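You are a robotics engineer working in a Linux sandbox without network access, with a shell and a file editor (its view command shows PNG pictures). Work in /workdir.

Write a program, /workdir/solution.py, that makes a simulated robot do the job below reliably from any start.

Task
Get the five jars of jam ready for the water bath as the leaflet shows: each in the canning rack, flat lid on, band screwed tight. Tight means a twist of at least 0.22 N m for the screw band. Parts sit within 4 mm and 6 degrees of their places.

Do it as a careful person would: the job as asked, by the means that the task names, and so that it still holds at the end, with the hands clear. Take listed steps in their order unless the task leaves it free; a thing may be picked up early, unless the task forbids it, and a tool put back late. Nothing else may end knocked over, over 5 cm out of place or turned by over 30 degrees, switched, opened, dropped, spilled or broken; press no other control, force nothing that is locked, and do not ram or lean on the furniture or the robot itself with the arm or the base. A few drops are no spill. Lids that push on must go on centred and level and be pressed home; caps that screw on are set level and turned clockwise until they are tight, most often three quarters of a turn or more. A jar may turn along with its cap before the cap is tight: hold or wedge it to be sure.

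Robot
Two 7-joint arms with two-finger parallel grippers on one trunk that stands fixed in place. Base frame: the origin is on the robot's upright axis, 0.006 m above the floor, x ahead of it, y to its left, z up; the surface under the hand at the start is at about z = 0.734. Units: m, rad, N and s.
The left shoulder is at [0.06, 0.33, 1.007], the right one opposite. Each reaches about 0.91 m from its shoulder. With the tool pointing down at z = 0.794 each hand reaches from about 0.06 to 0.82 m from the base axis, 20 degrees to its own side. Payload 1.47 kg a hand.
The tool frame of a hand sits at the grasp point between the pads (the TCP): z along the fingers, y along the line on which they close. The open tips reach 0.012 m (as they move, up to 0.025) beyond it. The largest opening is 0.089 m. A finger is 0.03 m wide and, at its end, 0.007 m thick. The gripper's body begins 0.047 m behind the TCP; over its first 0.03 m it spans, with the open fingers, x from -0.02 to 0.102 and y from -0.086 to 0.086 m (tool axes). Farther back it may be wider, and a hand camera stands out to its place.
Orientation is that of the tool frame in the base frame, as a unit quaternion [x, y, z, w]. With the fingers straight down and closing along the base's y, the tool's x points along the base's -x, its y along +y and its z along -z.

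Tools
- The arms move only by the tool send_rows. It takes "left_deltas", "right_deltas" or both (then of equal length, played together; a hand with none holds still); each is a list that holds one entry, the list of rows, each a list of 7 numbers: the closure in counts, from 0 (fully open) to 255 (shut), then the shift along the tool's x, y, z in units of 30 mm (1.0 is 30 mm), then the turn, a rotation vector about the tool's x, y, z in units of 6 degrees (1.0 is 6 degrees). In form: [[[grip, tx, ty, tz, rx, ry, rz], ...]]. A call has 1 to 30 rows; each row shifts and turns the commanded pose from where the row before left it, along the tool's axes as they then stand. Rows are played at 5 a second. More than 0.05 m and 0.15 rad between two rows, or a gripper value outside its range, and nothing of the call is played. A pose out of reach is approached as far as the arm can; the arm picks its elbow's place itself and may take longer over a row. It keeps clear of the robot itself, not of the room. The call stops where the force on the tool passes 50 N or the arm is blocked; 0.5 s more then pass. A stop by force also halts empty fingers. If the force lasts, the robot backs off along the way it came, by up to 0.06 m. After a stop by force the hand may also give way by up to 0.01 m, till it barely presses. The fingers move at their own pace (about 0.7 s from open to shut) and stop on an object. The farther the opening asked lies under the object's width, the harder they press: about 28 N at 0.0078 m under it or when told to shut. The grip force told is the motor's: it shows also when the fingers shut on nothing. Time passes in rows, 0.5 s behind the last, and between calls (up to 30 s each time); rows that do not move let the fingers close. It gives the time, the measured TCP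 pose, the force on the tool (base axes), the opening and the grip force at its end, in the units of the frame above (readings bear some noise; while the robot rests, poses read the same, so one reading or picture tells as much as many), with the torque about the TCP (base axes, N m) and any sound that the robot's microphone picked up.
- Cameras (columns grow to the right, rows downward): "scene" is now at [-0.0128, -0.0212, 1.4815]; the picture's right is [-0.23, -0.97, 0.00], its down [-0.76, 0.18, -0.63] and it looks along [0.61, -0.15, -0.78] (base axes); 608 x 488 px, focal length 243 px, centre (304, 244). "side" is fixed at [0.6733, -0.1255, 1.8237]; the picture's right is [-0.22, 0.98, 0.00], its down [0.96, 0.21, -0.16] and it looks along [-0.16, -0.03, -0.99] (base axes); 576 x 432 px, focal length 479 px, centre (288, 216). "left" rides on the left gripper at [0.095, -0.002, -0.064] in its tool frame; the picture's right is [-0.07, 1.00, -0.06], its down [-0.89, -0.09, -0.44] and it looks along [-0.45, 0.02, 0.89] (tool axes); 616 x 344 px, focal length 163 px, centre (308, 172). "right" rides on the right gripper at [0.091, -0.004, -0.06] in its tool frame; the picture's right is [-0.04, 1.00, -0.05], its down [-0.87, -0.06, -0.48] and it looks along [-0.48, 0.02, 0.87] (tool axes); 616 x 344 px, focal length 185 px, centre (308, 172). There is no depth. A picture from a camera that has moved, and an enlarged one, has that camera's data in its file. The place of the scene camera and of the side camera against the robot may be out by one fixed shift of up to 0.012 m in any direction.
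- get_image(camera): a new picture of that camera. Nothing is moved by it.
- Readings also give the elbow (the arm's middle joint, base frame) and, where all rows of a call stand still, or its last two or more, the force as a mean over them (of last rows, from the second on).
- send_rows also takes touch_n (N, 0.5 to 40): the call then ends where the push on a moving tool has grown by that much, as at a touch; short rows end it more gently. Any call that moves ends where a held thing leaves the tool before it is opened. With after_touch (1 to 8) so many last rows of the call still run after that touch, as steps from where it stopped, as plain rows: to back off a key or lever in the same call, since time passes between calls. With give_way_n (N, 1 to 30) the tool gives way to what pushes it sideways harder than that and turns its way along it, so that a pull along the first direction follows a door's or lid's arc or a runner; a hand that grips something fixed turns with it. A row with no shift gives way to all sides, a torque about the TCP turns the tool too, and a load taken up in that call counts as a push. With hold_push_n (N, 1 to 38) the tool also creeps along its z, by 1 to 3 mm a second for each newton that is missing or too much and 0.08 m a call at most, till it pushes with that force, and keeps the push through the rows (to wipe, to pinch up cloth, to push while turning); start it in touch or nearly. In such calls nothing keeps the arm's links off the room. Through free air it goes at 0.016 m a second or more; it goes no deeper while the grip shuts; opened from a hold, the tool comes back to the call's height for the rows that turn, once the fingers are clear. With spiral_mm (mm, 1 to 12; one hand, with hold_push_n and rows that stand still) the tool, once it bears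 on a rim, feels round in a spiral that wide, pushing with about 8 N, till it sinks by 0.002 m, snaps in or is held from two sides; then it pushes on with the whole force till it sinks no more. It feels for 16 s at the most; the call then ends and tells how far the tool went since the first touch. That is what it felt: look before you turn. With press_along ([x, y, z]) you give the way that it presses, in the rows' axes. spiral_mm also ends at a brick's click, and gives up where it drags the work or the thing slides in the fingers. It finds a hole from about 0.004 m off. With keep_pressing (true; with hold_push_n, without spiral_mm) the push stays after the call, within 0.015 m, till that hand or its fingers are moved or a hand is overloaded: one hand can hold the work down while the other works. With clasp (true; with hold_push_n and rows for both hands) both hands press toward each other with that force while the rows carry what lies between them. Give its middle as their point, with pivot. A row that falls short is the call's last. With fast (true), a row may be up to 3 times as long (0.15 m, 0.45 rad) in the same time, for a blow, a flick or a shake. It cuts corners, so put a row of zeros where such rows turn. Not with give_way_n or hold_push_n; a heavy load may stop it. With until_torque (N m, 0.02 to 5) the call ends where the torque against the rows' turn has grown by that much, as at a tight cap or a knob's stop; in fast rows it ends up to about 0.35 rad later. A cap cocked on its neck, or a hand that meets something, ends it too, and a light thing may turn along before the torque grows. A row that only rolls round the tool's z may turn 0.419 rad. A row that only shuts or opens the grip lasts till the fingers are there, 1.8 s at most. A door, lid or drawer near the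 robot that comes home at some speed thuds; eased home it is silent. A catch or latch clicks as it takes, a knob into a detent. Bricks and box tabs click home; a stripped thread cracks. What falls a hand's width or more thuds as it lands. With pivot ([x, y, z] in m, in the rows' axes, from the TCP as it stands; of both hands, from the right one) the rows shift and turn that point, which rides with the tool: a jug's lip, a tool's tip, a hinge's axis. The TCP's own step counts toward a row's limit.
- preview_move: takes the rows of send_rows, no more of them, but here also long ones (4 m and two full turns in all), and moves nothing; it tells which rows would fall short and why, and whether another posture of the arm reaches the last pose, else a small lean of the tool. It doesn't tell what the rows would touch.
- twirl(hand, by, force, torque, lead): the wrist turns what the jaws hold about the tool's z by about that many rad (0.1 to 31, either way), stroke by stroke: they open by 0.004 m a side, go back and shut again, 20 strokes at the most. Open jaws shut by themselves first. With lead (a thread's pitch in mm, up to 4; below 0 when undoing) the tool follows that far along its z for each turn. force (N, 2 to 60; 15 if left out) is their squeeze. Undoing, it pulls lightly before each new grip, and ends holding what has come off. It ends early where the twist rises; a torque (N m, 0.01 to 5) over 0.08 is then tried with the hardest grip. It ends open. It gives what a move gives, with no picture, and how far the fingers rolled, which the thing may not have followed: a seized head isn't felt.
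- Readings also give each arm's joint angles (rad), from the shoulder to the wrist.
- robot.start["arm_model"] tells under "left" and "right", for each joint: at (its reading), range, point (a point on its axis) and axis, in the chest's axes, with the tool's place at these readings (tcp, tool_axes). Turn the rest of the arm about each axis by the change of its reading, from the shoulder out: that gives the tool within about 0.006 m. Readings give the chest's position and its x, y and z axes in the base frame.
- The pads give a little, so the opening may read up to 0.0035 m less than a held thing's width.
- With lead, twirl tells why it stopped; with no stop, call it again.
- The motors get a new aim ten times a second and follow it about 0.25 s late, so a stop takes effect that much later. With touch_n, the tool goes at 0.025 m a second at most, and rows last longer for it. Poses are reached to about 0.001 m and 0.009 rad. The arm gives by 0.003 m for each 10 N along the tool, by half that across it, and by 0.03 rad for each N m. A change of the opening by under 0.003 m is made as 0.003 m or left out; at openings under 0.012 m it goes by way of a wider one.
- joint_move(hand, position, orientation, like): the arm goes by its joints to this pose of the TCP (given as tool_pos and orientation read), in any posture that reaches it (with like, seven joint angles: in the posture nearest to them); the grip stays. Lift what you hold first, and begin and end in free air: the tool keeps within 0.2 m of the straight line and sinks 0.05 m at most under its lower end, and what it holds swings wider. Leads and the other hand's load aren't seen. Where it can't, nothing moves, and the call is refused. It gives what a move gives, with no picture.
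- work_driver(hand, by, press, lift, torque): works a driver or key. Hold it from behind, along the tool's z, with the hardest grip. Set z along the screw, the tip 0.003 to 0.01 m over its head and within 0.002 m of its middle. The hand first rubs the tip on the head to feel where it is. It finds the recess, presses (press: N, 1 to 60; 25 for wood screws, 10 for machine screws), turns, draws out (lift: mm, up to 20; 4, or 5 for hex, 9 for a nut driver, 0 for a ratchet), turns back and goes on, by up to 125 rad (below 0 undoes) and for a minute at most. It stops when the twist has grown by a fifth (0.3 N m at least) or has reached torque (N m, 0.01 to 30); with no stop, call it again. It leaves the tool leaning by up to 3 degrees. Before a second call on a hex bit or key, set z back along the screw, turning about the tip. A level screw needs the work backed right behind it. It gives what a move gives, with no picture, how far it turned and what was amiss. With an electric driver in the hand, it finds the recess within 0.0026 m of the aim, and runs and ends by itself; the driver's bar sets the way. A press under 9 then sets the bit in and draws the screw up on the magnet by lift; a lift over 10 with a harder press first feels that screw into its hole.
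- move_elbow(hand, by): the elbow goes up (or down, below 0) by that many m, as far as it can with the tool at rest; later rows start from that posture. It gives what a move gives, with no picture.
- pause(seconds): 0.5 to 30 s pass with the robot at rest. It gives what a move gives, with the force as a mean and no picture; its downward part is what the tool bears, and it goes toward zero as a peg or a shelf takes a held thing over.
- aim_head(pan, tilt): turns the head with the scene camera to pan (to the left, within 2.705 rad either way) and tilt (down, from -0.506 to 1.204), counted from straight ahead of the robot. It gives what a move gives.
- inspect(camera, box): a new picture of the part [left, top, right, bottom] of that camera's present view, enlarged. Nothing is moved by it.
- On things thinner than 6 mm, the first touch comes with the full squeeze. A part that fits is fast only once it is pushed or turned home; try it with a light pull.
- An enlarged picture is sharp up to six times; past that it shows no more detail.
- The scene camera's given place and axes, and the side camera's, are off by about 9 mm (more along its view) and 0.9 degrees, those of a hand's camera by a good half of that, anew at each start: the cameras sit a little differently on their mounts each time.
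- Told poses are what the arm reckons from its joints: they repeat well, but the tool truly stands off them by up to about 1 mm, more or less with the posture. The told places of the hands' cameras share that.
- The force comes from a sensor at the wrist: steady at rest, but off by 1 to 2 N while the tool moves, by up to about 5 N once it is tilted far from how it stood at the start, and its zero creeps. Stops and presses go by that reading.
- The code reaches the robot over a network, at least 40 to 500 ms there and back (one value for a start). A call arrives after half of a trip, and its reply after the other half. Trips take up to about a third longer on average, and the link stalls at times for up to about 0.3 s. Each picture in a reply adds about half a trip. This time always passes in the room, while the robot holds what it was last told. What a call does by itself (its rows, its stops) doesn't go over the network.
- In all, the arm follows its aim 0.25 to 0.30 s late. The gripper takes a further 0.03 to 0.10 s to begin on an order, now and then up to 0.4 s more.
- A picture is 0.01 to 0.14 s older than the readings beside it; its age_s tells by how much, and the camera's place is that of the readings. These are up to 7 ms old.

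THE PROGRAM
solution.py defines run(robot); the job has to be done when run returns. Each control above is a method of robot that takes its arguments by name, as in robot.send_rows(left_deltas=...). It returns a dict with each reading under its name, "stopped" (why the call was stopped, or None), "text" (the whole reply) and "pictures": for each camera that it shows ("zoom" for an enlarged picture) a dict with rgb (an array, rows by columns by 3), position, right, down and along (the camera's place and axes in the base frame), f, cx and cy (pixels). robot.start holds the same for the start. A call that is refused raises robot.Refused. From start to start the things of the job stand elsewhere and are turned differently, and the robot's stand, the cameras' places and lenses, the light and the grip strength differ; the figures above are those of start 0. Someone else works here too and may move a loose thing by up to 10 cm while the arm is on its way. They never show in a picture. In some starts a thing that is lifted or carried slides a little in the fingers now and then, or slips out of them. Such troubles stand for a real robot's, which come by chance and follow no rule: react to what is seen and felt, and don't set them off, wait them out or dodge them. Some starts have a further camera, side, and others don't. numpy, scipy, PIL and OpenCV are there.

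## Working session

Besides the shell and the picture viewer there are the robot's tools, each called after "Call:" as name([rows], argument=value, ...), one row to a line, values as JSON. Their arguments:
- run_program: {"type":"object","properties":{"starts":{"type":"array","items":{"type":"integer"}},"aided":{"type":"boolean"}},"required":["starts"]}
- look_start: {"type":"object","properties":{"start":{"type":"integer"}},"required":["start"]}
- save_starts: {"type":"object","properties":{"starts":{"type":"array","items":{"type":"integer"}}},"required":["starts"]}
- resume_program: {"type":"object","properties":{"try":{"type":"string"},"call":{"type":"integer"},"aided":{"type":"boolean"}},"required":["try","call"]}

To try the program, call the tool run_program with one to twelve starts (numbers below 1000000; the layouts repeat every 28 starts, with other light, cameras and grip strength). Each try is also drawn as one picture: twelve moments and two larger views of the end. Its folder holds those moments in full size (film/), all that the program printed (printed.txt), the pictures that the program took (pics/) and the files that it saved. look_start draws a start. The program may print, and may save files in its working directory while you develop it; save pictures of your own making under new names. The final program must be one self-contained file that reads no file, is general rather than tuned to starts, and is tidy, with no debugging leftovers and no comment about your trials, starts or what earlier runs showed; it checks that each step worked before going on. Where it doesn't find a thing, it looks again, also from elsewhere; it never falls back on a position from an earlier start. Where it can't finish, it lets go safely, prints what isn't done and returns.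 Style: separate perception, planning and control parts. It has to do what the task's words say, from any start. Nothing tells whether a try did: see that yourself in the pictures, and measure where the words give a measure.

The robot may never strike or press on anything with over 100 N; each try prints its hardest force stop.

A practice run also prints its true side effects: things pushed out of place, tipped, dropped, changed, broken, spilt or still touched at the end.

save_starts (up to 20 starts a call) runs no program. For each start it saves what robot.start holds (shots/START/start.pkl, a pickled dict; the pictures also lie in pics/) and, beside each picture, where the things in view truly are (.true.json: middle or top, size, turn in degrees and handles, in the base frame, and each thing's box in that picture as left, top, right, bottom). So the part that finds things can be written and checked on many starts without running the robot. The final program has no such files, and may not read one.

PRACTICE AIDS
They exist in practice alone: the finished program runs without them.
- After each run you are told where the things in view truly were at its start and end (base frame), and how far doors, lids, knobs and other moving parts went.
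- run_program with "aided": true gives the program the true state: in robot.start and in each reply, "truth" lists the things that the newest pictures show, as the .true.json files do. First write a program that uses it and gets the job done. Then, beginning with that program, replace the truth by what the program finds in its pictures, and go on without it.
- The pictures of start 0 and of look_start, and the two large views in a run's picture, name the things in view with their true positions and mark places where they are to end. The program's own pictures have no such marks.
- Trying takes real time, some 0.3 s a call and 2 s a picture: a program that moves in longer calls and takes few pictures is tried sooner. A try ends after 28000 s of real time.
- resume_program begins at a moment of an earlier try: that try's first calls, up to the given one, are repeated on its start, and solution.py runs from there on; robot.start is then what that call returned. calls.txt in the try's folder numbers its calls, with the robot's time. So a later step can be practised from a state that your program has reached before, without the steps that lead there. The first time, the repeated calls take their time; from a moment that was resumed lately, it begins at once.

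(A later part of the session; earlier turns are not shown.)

```bash
cd /workdir && ls && wc -l src/*.py
```

```text
__pycache__
dev
ln.sh
m.py
mk.sh
mont.py
pics
runs
shots
solution.py
src
src_018
src_021
start0
tab.py
tr.sh
  205 src/0_common.py
  229 src/1_views.py
  264 src/2_parts.py
  341 src/3_model.py
  164 src/4_control.py
  505 src/5_job.py
 1708 total
```

```bash
cd /workdir && cat src/5_job.py
```

```text
# =============================================================================
# The job
# =============================================================================

TABLE_GUESS = 0.738
RESISTING_TWIST, LEAST_TWIST, AIMED_TWIST = 0.14, 0.245, 0.29
RUNNING_PUSH = 6.0
# The push that holds a jar down, by the distance from the shoulder: a stretched arm bears less.
HOLDING_PUSH = ([0.68, 0.82], [32.0, 25.0])
THREAD_PITCH, THREAD_LENGTH = 0.0042, 0.0065
# Where the top of each part belongs, above the rack's plate.
SEATED = {"jar": 0.0645, "lid": 0.0657, "band": 0.0672}
# How far aside of its place a part may sit. A band may have drawn its jar across the ring's play.
PLAY = {"jar": 0.006, "lid": 0.0023, "band": 0.006}
# How far above its place a part begins to go in, and how far above it counts as having gone in.
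ENTRY = {"jar": (RING_HEIGHT, 0.007), "lid": (HEIGHT["lid"], 0.007), "band": (HEIGHT["band"], 0.011)}
# Turn of the camera from straight out, lean toward the shoulder, lean to the side.
ATTITUDES = [(2.2, 0.0, 0.0), (1.3, 0.1, 0.5), (0.0, 0.65, 0.0), (-1.3, 0.1, -0.5), (-2.2, 0.0, 0.0)]
SECOND_LOOKS = [(1.0, 0.1, 0.0), (-1.0, 0.1, 0.0)]
# How much higher than it seems a loose part may lie: it may have fallen off its peg, or onto the rack.
LIFTS = (0.0, -0.015, 0.015, 0.03, 0.045, 0.06)


def sits_at(part, place, proud):
    aside, higher = level_distance(part.top, place.top), part.top[2] - place.top[2]
    return aside < PLAY[part.kind] and -0.004 < higher < proud + 0.003 and part.tilt < 0.08


class Job:
    def __init__(self, robot):
        readings = dict(robot.start)
        chest = Pose(np.array(readings["chest position"]), turn(rotvec(np.array(readings["chest axes"]).T)))
        self.troubles = (Mishap, robot.Refused)
        kinematics = {hand: Kinematics(readings["arm_model"][hand], chest) for hand in HANDS}
        self.arms = {hand: Arm(robot, hand, kinematics[hand], readings) for hand in HANDS}
        self.cameras = Cameras(robot, self.arms)
        self.planner = Planner(kinematics, {hand: self.cameras.lenses[hand].pose.p for hand in HANDS})
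        self.rack = self.leaflet = self.ground = self.origin = None
        self.loose = []
        self.rings = [{} for _ in range(COUNT)]
        self.twists = [0.0] * COUNT

    # ---- getting about ----

    def parts(self):
        return self.loose + [part for ring in self.rings for part in ring.values()]

    def obstacles(self, spared=None):
        """All that is in the way, but for what stands where the spared part does."""
        parts = [part for part in self.parts() if spared is None or level_distance(part.top, spared.top) > 0.02]
        return Obstacles(self.rack, parts, self.leaflet, self.ground)

    def above(self, pose):
        return pose.shifted(UP * (self.rack.table + CARRY_HEIGHT - pose.p[2]))

    def travel(self, arm, goal, near=None):
        """Go through free air by the joints, to a posture with the elbow up unless another is given."""
        (posture,), _ = arm.kinematics.solve(goal[None], None if near is None else near[None])
        for waypoint in self.planner.detour(arm.hand, arm.posture, posture, self.rack and self.obstacles()):
            arm.go(waypoint)
        arm.go(posture, goal)

    def visit(self, arm, poses):
        """Take the hand to each of the poses that it can get to, and yield there."""
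        for pose in poses:
            try:
                self.travel(arm, pose)
            except NoWay:
                continue
            yield pose

    def drawn_in(self, arm, pose):
        """Above a pose and a little toward the shoulder, where the arm reaches more easily."""
        return self.above(pose.shifted(0.03 * unit(arm.kinematics.shoulder - pose.p)))

    def is_parked(self, hand):
        return np.linalg.norm(self.arms[hand].pose.p - self.planner.park(hand).p) < 0.03

    def park(self, *hands):
        for hand in hands:
            if not self.is_parked(hand):
                self.arms[hand].rise((self.rack.table if self.rack else TABLE_GUESS) + CARRY_HEIGHT)
                self.travel(self.arms[hand], self.planner.park(hand))

    def take_arm(self, hand):
        self.park(OTHER[hand])
        return self.arms[hand]

    # ---- looking ----

    def spot_rack(self, scale, scales):
        """A sighting of the rack by the head camera, wherever it stands."""
        z = self.rack.centre[2] if self.rack else TABLE_GUESS + PLATE_THICKNESS
        for aside in (0.0, -0.3, 0.3):
            middle = np.array([0.55, aside, z])
            if aside:
                self.cameras.aim_head(middle)
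            for place in rack_candidates(self.cameras.zoom("scene", middle, 0.36), z):
                sighting = sight_rack(self.cameras.zoom("scene", place, 0.15), Rack(place, 0.0, scale), scales, 0.05)
                if sighting:
                    return sighting
        raise Mishap("the rack isn't to be seen")

    def calibrate(self):
        """Find the rack and, by its holes seen from many sides, how the cameras truly sit."""
        self.park(*HANDS)
        first = self.spot_rack(1.0, np.arange(0.86, 1.2, 0.02))
        self.rack, sightings = first.rack, [first]
        self.leaflet = find_leaflet(self.cameras.whole("scene"), self.rack)
        for hand in HANDS:
            arm = self.take_arm(hand)
            for _ in self.visit(arm, self.planner.lookouts(hand, self.rack.centre, self.obstacles(), ATTITUDES)):
                view = self.cameras.zoom(hand, self.rack.centre, 0.125)
                sightings += filter(None, [sight_rack(view, self.rack, np.arange(0.9, 1.11, 0.02), 0.045)])
        self.park(*HANDS)
        last = sight_rack(self.cameras.zoom("scene", self.rack.centre, 0.14), self.rack)
        if not last or level_distance(last.rack.centre, self.rack.centre) > 0.002:
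            raise Mishap("the rack has been moved")
        if any(sum(sighting.view.camera == hand for sighting in sightings) < 3 for hand in HANDS):
            raise Mishap("the hands' cameras don't make out the rack")
        rack, errors = calibrate(sightings, self.rack)
        self.rack = find_rings([s.view.corrected(errors[s.view.camera]) for s in sightings], rack)
        self.cameras.errors = errors

    def model(self, kind, place, lift=0.0):
        """A part as it would lie at that place of the table: lids on pegs, the rest maybe on a board."""
        scale = self.rack.scale
        foot = lift + (BOARD_THICKNESS + PEG_HEIGHT * scale if kind == "lid" else BOARD_THICKNESS / 2)
        return Part(kind, np.r_[place[:2], self.rack.table + foot + HEIGHT[kind] * scale], UP, scale)

    def seated(self, kind, ring):
        """A part as it is to sit at a ring, over what is there already."""
        below = [part.top for other, part in self.rings[ring].items() if other != kind] or [self.rack.seat(ring)]
        height = self.rack.centre[2] + SEATED[kind] * self.rack.scale
        return Part(kind, np.r_[np.mean(below, 0)[:2], height], UP, self.rack.scale)

    def open_rings(self, kind):
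        return [ring for ring in range(COUNT) if len(self.rings[ring]) == list(SEATED).index(kind)]

    def lacks(self, kind):
        return sum(part.kind == kind for part in self.loose) < len(self.open_rings(kind))

    def gather(self, view, kind, middle, half, anywhere=False):
        """Add the loose parts that the view shows round a place: as they are laid out, or anywhere."""
        obstacles = self.obstacles()

        def allowed(place):
            alike = [view.on_plane(view.project(part.top), place[2]) for part in self.parts() if part.kind == kind]
            free = not self.rack.covers(place) and all(level_distance(place, part.top) > 0.035 for part in self.loose)
            return ((free or anywhere) and obstacles.to_leaflet(place) > 0.005
                    and all(level_distance(place, other) > 0.025 for other in alike))

        found = [part for lift in (LIFTS if anywhere else LIFTS[:1])
                 for part in find_parts(view, self.model(kind, middle, lift), half, allowed)]
        for part in best_of(found, len(found)):
            if kind == "jar" and not anywhere:
                closer = self.cameras.zoom(view.camera, part.middle, 0.08)
                part, = best_of([part, fit_part([closer], self.model(kind, part.top), 0.015)], 1)
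            if allowed(part.top):
                self.loose.append(part)

    def follow_rack(self, rack):
        """Take the rack to stand as now seen, with all that is in it."""
        change = Pose(rack.centre, about(UP, rack.yaw - self.rack.yaw)) @ Pose(-self.rack.centre, np.eye(3))
        self.rings = [{kind: part.moved(change) for kind, part in ring.items()} for ring in self.rings]
        self.rack = rack

    def relocate_rack(self):
        sighting = sight_rack(self.cameras.zoom("scene", self.rack.centre, 0.14), self.rack, reach=0.008)
        if sighting:
            self.follow_rack(sighting.rack)
        else:
            sighting = self.spot_rack(self.rack.scale, (1.0,))
            rack = find_rings([sighting.view], sighting.rack)
            self.follow_rack(replace(rack, yaw=nearest_yaw(rack.yaw, self.rack.yaw, 2 * np.pi / COUNT)))

    def further_views(self):
        """Closer views of the rack and the table, by the head and then by the hands, each with its middle."""
        for ahead, aside in [(0.0, 0.0), *product((-0.15, 0.15), (0.5, 0.17, -0.17, -0.5))]:
            middle = self.rack.centre + [ahead, aside, 0.0]
            yield self.cameras.zoom("scene", middle, 0.22), middle
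        for hand, (ahead, aside) in product(HANDS, [(0.05, 0.05), (0.1, 0.35), (-0.12, 0.3)]):
            middle = self.rack.centre + [ahead, aside * SIDE[hand], 0.0]
            lookouts = self.planner.lookouts(hand, middle, self.obstacles(), [(0.0, 0.2, 0.0)])
            for _ in self.visit(self.take_arm(hand), lookouts):
                yield self.cameras.zoom(hand, middle, 0.22), middle

    def survey(self, kind):
        """See how things stand now; look on from elsewhere while parts of the kind are missing."""
        self.park(*HANDS)
        self.relocate_rack()
        view = self.cameras.whole("scene")
        self.leaflet, self.ground = find_leaflet(view, self.rack), Ground(view, self.rack)
        before = self.loose
        self.loose = [part for part in before if self.rack.covers(part.top) and not part.failures]
        for middle in (self.rack.centre + 0.33 * Y, self.rack.centre - 0.33 * Y):
            view = self.cameras.zoom("scene", middle, 0.36)
            for wanted in SEATED:
                if any(wanted not in ring for ring in self.rings):
                    self.gather(view, wanted, middle, 0.36)
        for view, middle in self.further_views() if self.lacks(kind) else ():
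            self.gather(view, kind, middle, 0.22, anywhere=True)
            if not self.lacks(kind):
                break
        for part in self.loose:
            part.failures = sum(old.failures for old in before if level_distance(old.top, part.top) < 0.02)

    def view_of(self, arm, *parts):
        ends = [end for part in parts for end in (part.top, part.top - part.axis * part.height)]
        return self.cameras.zoom(arm.hand, ends, parts[0].radius + 0.025)

    def look(self, arm, part, reach=0.006):
        """The part as the hand's camera finds it near where it is taken to be, or None."""
        view = self.view_of(arm, part)
        found = track_part(view, part, reach)
        return found if is_seen(view, found) else None

    def check(self, arm, part, reach=0.006):
        found = self.look(arm, part, reach)
        if not found:
            raise Mishap(f"the {part.kind} isn't where it should be")
        return found

    def locate(self, arm, part, pose):
        """A loose part as seen from two sides on the way to the pose, on the head camera's line of sight."""
        sight = self.cameras.lenses["scene"].pose.p - part.top
        guesses = [replace(part, top=part.top + sight * lift / sight[2], axis=UP) for lift in (0.0, -0.015, 0.015)]
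        lookouts = self.planner.side_lookouts(arm.hand, pose, self.obstacles())
        views = [self.view_of(arm, *guesses) for _ in self.visit(arm, lookouts)]
        self.travel(arm, pose)
        views.insert(0, self.view_of(arm, *guesses))
        found = search_part(views, guesses + [part])
        if not is_seen(views[0], found):
            raise Mishap(f"the {part.kind} isn't where it was")
        return found

    # ---- picking and placing ----

    def pick(self, arm, part, hold_costs):
        """Take the part up; returns it in the tool's frame."""
        holds = [(hold, cost) for (hold, _), cost in zip(holds_of(part), hold_costs) if np.isfinite(cost)]
        obstacles = self.obstacles(part)
        arm.grip(2 * part.radius + WIDE)
        grasp = self.planner.best_pose(arm.hand, part, holds, WIDE, obstacles, arm.roll)
        part = self.locate(arm, part, self.above(grasp))
        grasp = self.planner.best_pose(arm.hand, part, holds, WIDE, obstacles, arm.roll)
        clear = part.axis * ((part.top - grasp.p) @ part.axis + 0.04)
        self.travel(arm, self.above(grasp.shifted(clear)))
        arm.approach(grasp.shifted(clear))
        found = self.check(arm, part)
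        grasp = grasp.shifted(found.top - part.top)
        arm.settle(grasp.shifted(clear))
        if arm.feel(grasp, 0.003) and np.linalg.norm(arm.pose.p - grasp.p) > 0.003:
            raise Mishap(f"the fingers don't get down beside the {part.kind}")
        part = self.check(arm, found)
        arm.grip(0.0)
        self.origin = arm.pose
        if abs(arm.read("opening") - 2 * part.radius) > 0.007:
            raise Mishap(f"the fingers didn't shut on the {part.kind}")
        held = part.moved(arm.pose.inverse())
        arm.rise(self.rack.table + CARRY_HEIGHT)
        return replace(held, top=held.top * [1, 0, 1], axis=unit(held.axis * [1, 0, 1]))

    def check_held(self, arm, held):
        """The held part in the tool's frame: as it was taken, unless it is seen to have slid."""
        if not arm.holding:
            raise Mishap(f"the {held.kind} has slipped out of the fingers")
        seen = self.check(arm, held.moved(arm.pose), 0.012).moved(arm.pose.inverse())
        slid = np.linalg.norm(seen.top - held.top) > (0.0035 if held.kind == "lid" else 0.0018)
        return seen if slid or np.linalg.norm(seen.axis - held.axis) > 0.055 else held

    def check_ring(self, arm, ring):
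        """Look at the uppermost thing at a ring, or else at the rack."""
        for part in list(self.rings[ring].values())[-1:]:
            found = self.look(arm, part)
            if found:
                shift = Pose((found.top - part.top) * [1, 1, 0], np.eye(3))
                self.rings[ring] = {kind: other.moved(shift) for kind, other in self.rings[ring].items()}
                return
        sighting = sight_rack(self.cameras.zoom(arm.hand, self.rack.centre, 0.11), self.rack, reach=0.008)
        if not sighting:
            raise Mishap("the rack isn't where it was")
        self.follow_rack(sighting.rack)

    def bring(self, arm, held, ring):
        """Carry the held part over its ring; returns it in the tool's frame."""
        held = self.check_held(arm, held)
        place, hold = self.seated(held.kind, ring), held.frame.inverse()
        if held.kind == "band":
            pose, _ = self.planner.stroke(arm.hand, place, [hold], self.obstacles(place))
        else:
            pose = self.planner.best_pose(arm.hand, place, [(hold, 0.0)], SNUG, self.obstacles(place), arm.roll)
        self.travel(arm, self.above(pose))
        self.check_ring(arm, ring)
        return self.check_held(arm, held)

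    def set_down(self, arm, held, ring):
        """Lower the held part to its place, trying a little aside where it catches."""
        place = self.seated(held.kind, ring)
        begins, entered = np.multiply(ENTRY[held.kind], held.scale)
        clear = UP * (begins + 0.008)
        step, force, nudge = (0.002, 6.0, 0.0025) if held.kind == "jar" else (0.001, 3.0, 0.0013)
        arm.settle(self.above(aligned(arm.pose, held, place)))
        arm.approach(aligned(arm.pose, held, place).shifted(clear))
        for aside in (0.0, *nudge * heading(np.radians([0, 144, 288, 72, 216]))):
            held = self.check_held(arm, held)
            pose = aligned(arm.pose, held, place).shifted(aside)
            arm.settle(pose.shifted(clear))
            arm.feel(pose.shifted(-UP * (0.001 if held.kind == "lid" else 0.003)), step, force)
            if arm.pose.p[2] - pose.p[2] < entered:
                self.rings[ring][held.kind], self.origin = held.moved(arm.pose), None
                return
            arm.move(pose.shifted(clear), 0.004)
        raise Mishap(f"the {held.kind} doesn't go down to its place")

    def release(self, arm, kind, ring, proud):
        arm.grip(2 * self.rings[ring][kind].radius + SNUG)
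        arm.rise(self.rack.table + CARRY_HEIGHT)
        self.confirm(arm, kind, ring, proud)

    def confirm(self, arm, kind, ring, proud):
        """See that a part sits level at its place, or at most so much higher; else it counts as loose again."""
        place, sightings = self.seated(kind, ring), []
        lookouts = self.planner.lookouts(arm.hand, place.top, self.obstacles(), SECOND_LOOKS)
        for _ in chain([arm.pose], self.visit(arm, lookouts)):
            part = self.look(arm, place, 0.012)
            if part and sits_at(part, place, proud):
                self.rings[ring][kind] = part
                if kind == "band":
                    self.rings[ring] = {name: replace(under, top=np.r_[part.top[:2], under.top[2]])
                                        for name, under in self.rings[ring].items()}
                return
            sightings += filter(None, [part])
        del self.rings[ring][kind]
        self.loose += best_of(sightings, 1)
        raise Mishap(f"the {kind} doesn't sit well")

    # ---- screwing ----

    def regrip(self, arm, band):
        """Take the band anew where the longest stroke begins; returns it as seen, and that stroke's angle."""
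        holds = [hold_at(band, lean, DEPTHS["band"][0] * band.scale) for lean in LEANS[LEANS >= 0]]
        start, angle = self.planner.stroke(arm.hand, band, holds, self.obstacles(band))
        arm.grip(2 * band.radius + SNUG)
        arm.rise(arm.pose.p[2] + 0.03)
        self.travel(arm, start.shifted(0.03 * UP))
        found = self.check(arm, band)
        start = start.shifted(found.top - band.top)
        arm.settle(start.shifted(0.02 * UP))
        arm.approach(start)
        arm.grip(0.0)
        return found, angle

    def screw(self, arm, ring):
        """Turn the band that the hand has set on its jar down, stroke by stroke, until the jar turns along."""
        place, band, turned = self.seated("band", ring), self.rings[ring]["band"], 0.0
        held = band.moved(arm.pose.inverse())
        _, room = self.planner.stroke(arm.hand, place, [held.frame.inverse()], self.obstacles(place))
        while True:
            proud = max(band.top[2] - place.top[2], 0.0)
            needed = 1.5 + 1.25 * 2 * np.pi * proud / THREAD_PITCH
            arm.swing(band.top, min(room, needed), rest=0, **arm.pressing(RUNNING_PUSH))
            turned += room
            if needed <= room or turned > 25.0:
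                break
            band, room = self.regrip(arm, replace(held.moved(arm.pose), axis=UP))
            held = band.moved(arm.pose.inverse())

    def twist(self, arm, band, grip):
        """Turn the band in short strokes from that grip until it resists; returns the twist that it bore."""
        strokes = []
        for _ in range(40):
            arm.settle(grip)
            unloaded, twists = arm.load(band.top), []
            arm.grip(0.0)
            for _ in range(3):
                arm.swing(band.top, TWIST_STROKE / 3, 0.025, rest=0)
                twists.append((arm.load(band.top) - unloaded)[1, 2])
            arm.grip(2 * band.radius + SNUG)
            if strokes or max(twists) > RESISTING_TWIST:
                strokes.append(np.median(twists))
            else:
                grip = grip.shifted(-UP * THREAD_PITCH * TWIST_STROKE / (2 * np.pi))
            if sum(twist > AIMED_TWIST for twist in strokes) >= 2 or len(strokes) >= 7:
                break
        return max(strokes, default=0.0)

    def hold_down(self, arm, twist, band, force):
        arm.approach(twist.approach)
        arm.approach(twist.press.shifted(0.007 * UP))
        arm.settle(twist.press.shifted(0.007 * UP))
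        unloaded = arm.load(band.top)
        if not arm.feel(twist.press.shifted(-0.012 * UP), 0.002):
            raise Mishap("the lid isn't to be felt")
        arm.bear_down(band.top, force, unloaded)

    def tighten(self, ring, tries):
        """Twist a band tight while the other hand holds the jar down by its lid."""
        band = replace(self.rings[ring]["band"], axis=UP)
        twists = self.planner.twists(band, self.obstacles(band))
        if not twists:
            raise Mishap("there is no room for both hands at the jar")
        twist = twists[min(4 * tries, len(twists) // 2)]
        turner, presser = self.take_arm(twist.hand), self.arms[OTHER[twist.hand]]
        turner.grip(2 * band.radius + SNUG)
        self.travel(turner, self.drawn_in(turner, twist.grip))
        turner.approach(twist.grip.shifted(HOVER * UP))
        found = self.look(turner, band) or band
        twist = twist.shifted(found.top - band.top)
        turner.settle(twist.grip.shifted(0.025 * UP))
        turner.approach(twist.grip)
        presser.grip(PRESS_OPENING)
        self.travel(presser, twist.ready, twist.posture)
        push = np.interp(level_distance(band.top, presser.kinematics.shoulder), *HOLDING_PUSH)
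        try:
            self.hold_down(presser, twist, found, push + (2.0 if self.twists[ring] else -2.0) * tries)
            self.twists[ring] = max(self.twists[ring], self.twist(turner, found, twist.grip))
        finally:
            turner.grip(2 * band.radius + SNUG)
            presser.move(presser.pose.shifted(0.018 * UP), 0.004)
            presser.move(twist.approach)
            presser.move(twist.ready)
            self.park(presser.hand)
            turner.rise(twist.grip.p[2] + HOVER)
            turner.move(self.drawn_in(turner, twist.grip))
        self.confirm(turner, "band", ring, THREAD_LENGTH if self.twists[ring] > RESISTING_TWIST else 0.0)

    # ---- the steps in their order ----

    def let_go(self):
        """Put back what a hand still holds, and take the hands away."""
        for arm in self.arms.values():
            if arm.holding and self.origin is not None and np.linalg.norm(arm.pose.p - self.origin.p) > 0.005:
                arm.rise(self.rack.table + CARRY_HEIGHT)
                self.travel(arm, self.above(self.origin))
                arm.feel(self.origin, 0.003)
            if arm.closure == SHUT:
                arm.grip(arm.read("opening") + SNUG)
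        self.park(*HANDS)

    def attempt(self, step, *arguments):
        try:
            step(*arguments)
            return True
        except self.troubles as trouble:
            print(f"Trouble: {trouble}")
            self.let_go()
            return False

    def serve_next(self, kind):
        parts, rings = [part for part in self.loose if part.kind == kind], self.open_rings(kind)
        if not parts:
            raise Mishap(f"no further {kind} is to be found")
        parts = [part for part in parts if self.rack.covers(part.top) and part.failures < 2] or parts
        busy = next((hand for hand in HANDS if not self.is_parked(hand)), None)
        hand, i, j, costs = self.planner.transfer(parts, [self.seated(kind, ring) for ring in rings],
                                                  self.obstacles, busy)
        arm = self.take_arm(hand)
        parts[i].failures += 1
        held = self.pick(arm, parts[i], costs)
        self.loose.remove(parts[i])
        self.set_down(arm, self.bring(arm, held, rings[j]), rings[j])
        if kind == "band":
            self.screw(arm, rings[j])
        self.release(arm, kind, rings[j], THREAD_LENGTH if kind == "band" else 0.0)

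    def serve_all(self, kind):
        for _ in range(9):
            if self.open_rings(kind) and self.attempt(self.survey, kind):
                while self.open_rings(kind) and self.attempt(self.serve_next, kind):
                    pass

    def work(self):
        if not self.cameras.errors and not any(self.attempt(self.calibrate) for _ in range(3)):
            raise Mishap("the rack couldn't be located")
        for kind in SEATED:
            self.serve_all(kind)
        for tries, ring in product(range(3), range(COUNT)):
            if "band" in self.rings[ring] and self.twists[ring] < LEAST_TWIST:
                self.attempt(self.tighten, ring, tries)
                if "band" not in self.rings[ring]:
                    self.twists[ring] = 0.0
                    self.serve_all("band")
        self.park(*HANDS)

    def report(self):
        for ring, (parts, twist) in enumerate(zip(self.rings, self.twists), 1):
            missing = [kind for kind in SEATED if kind not in parts]
            if missing:
                print(f"Not done: ring {ring} lacks its {', '.join(missing)}.")
            elif twist < LEAST_TWIST:
                print(f"Not done: the band at ring {ring} isn't surely tight; it bore {twist:.2f} N m.")
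            else:
                print(f"Ring {ring} is ready; its band bore {twist:.2f} N m.")


def run(robot):
    job = Job(robot)
    try:
        job.attempt(job.work)
    except job.troubles as trouble:
        print(f"The hands couldn't be cleared: {trouble}")
    job.report()
```

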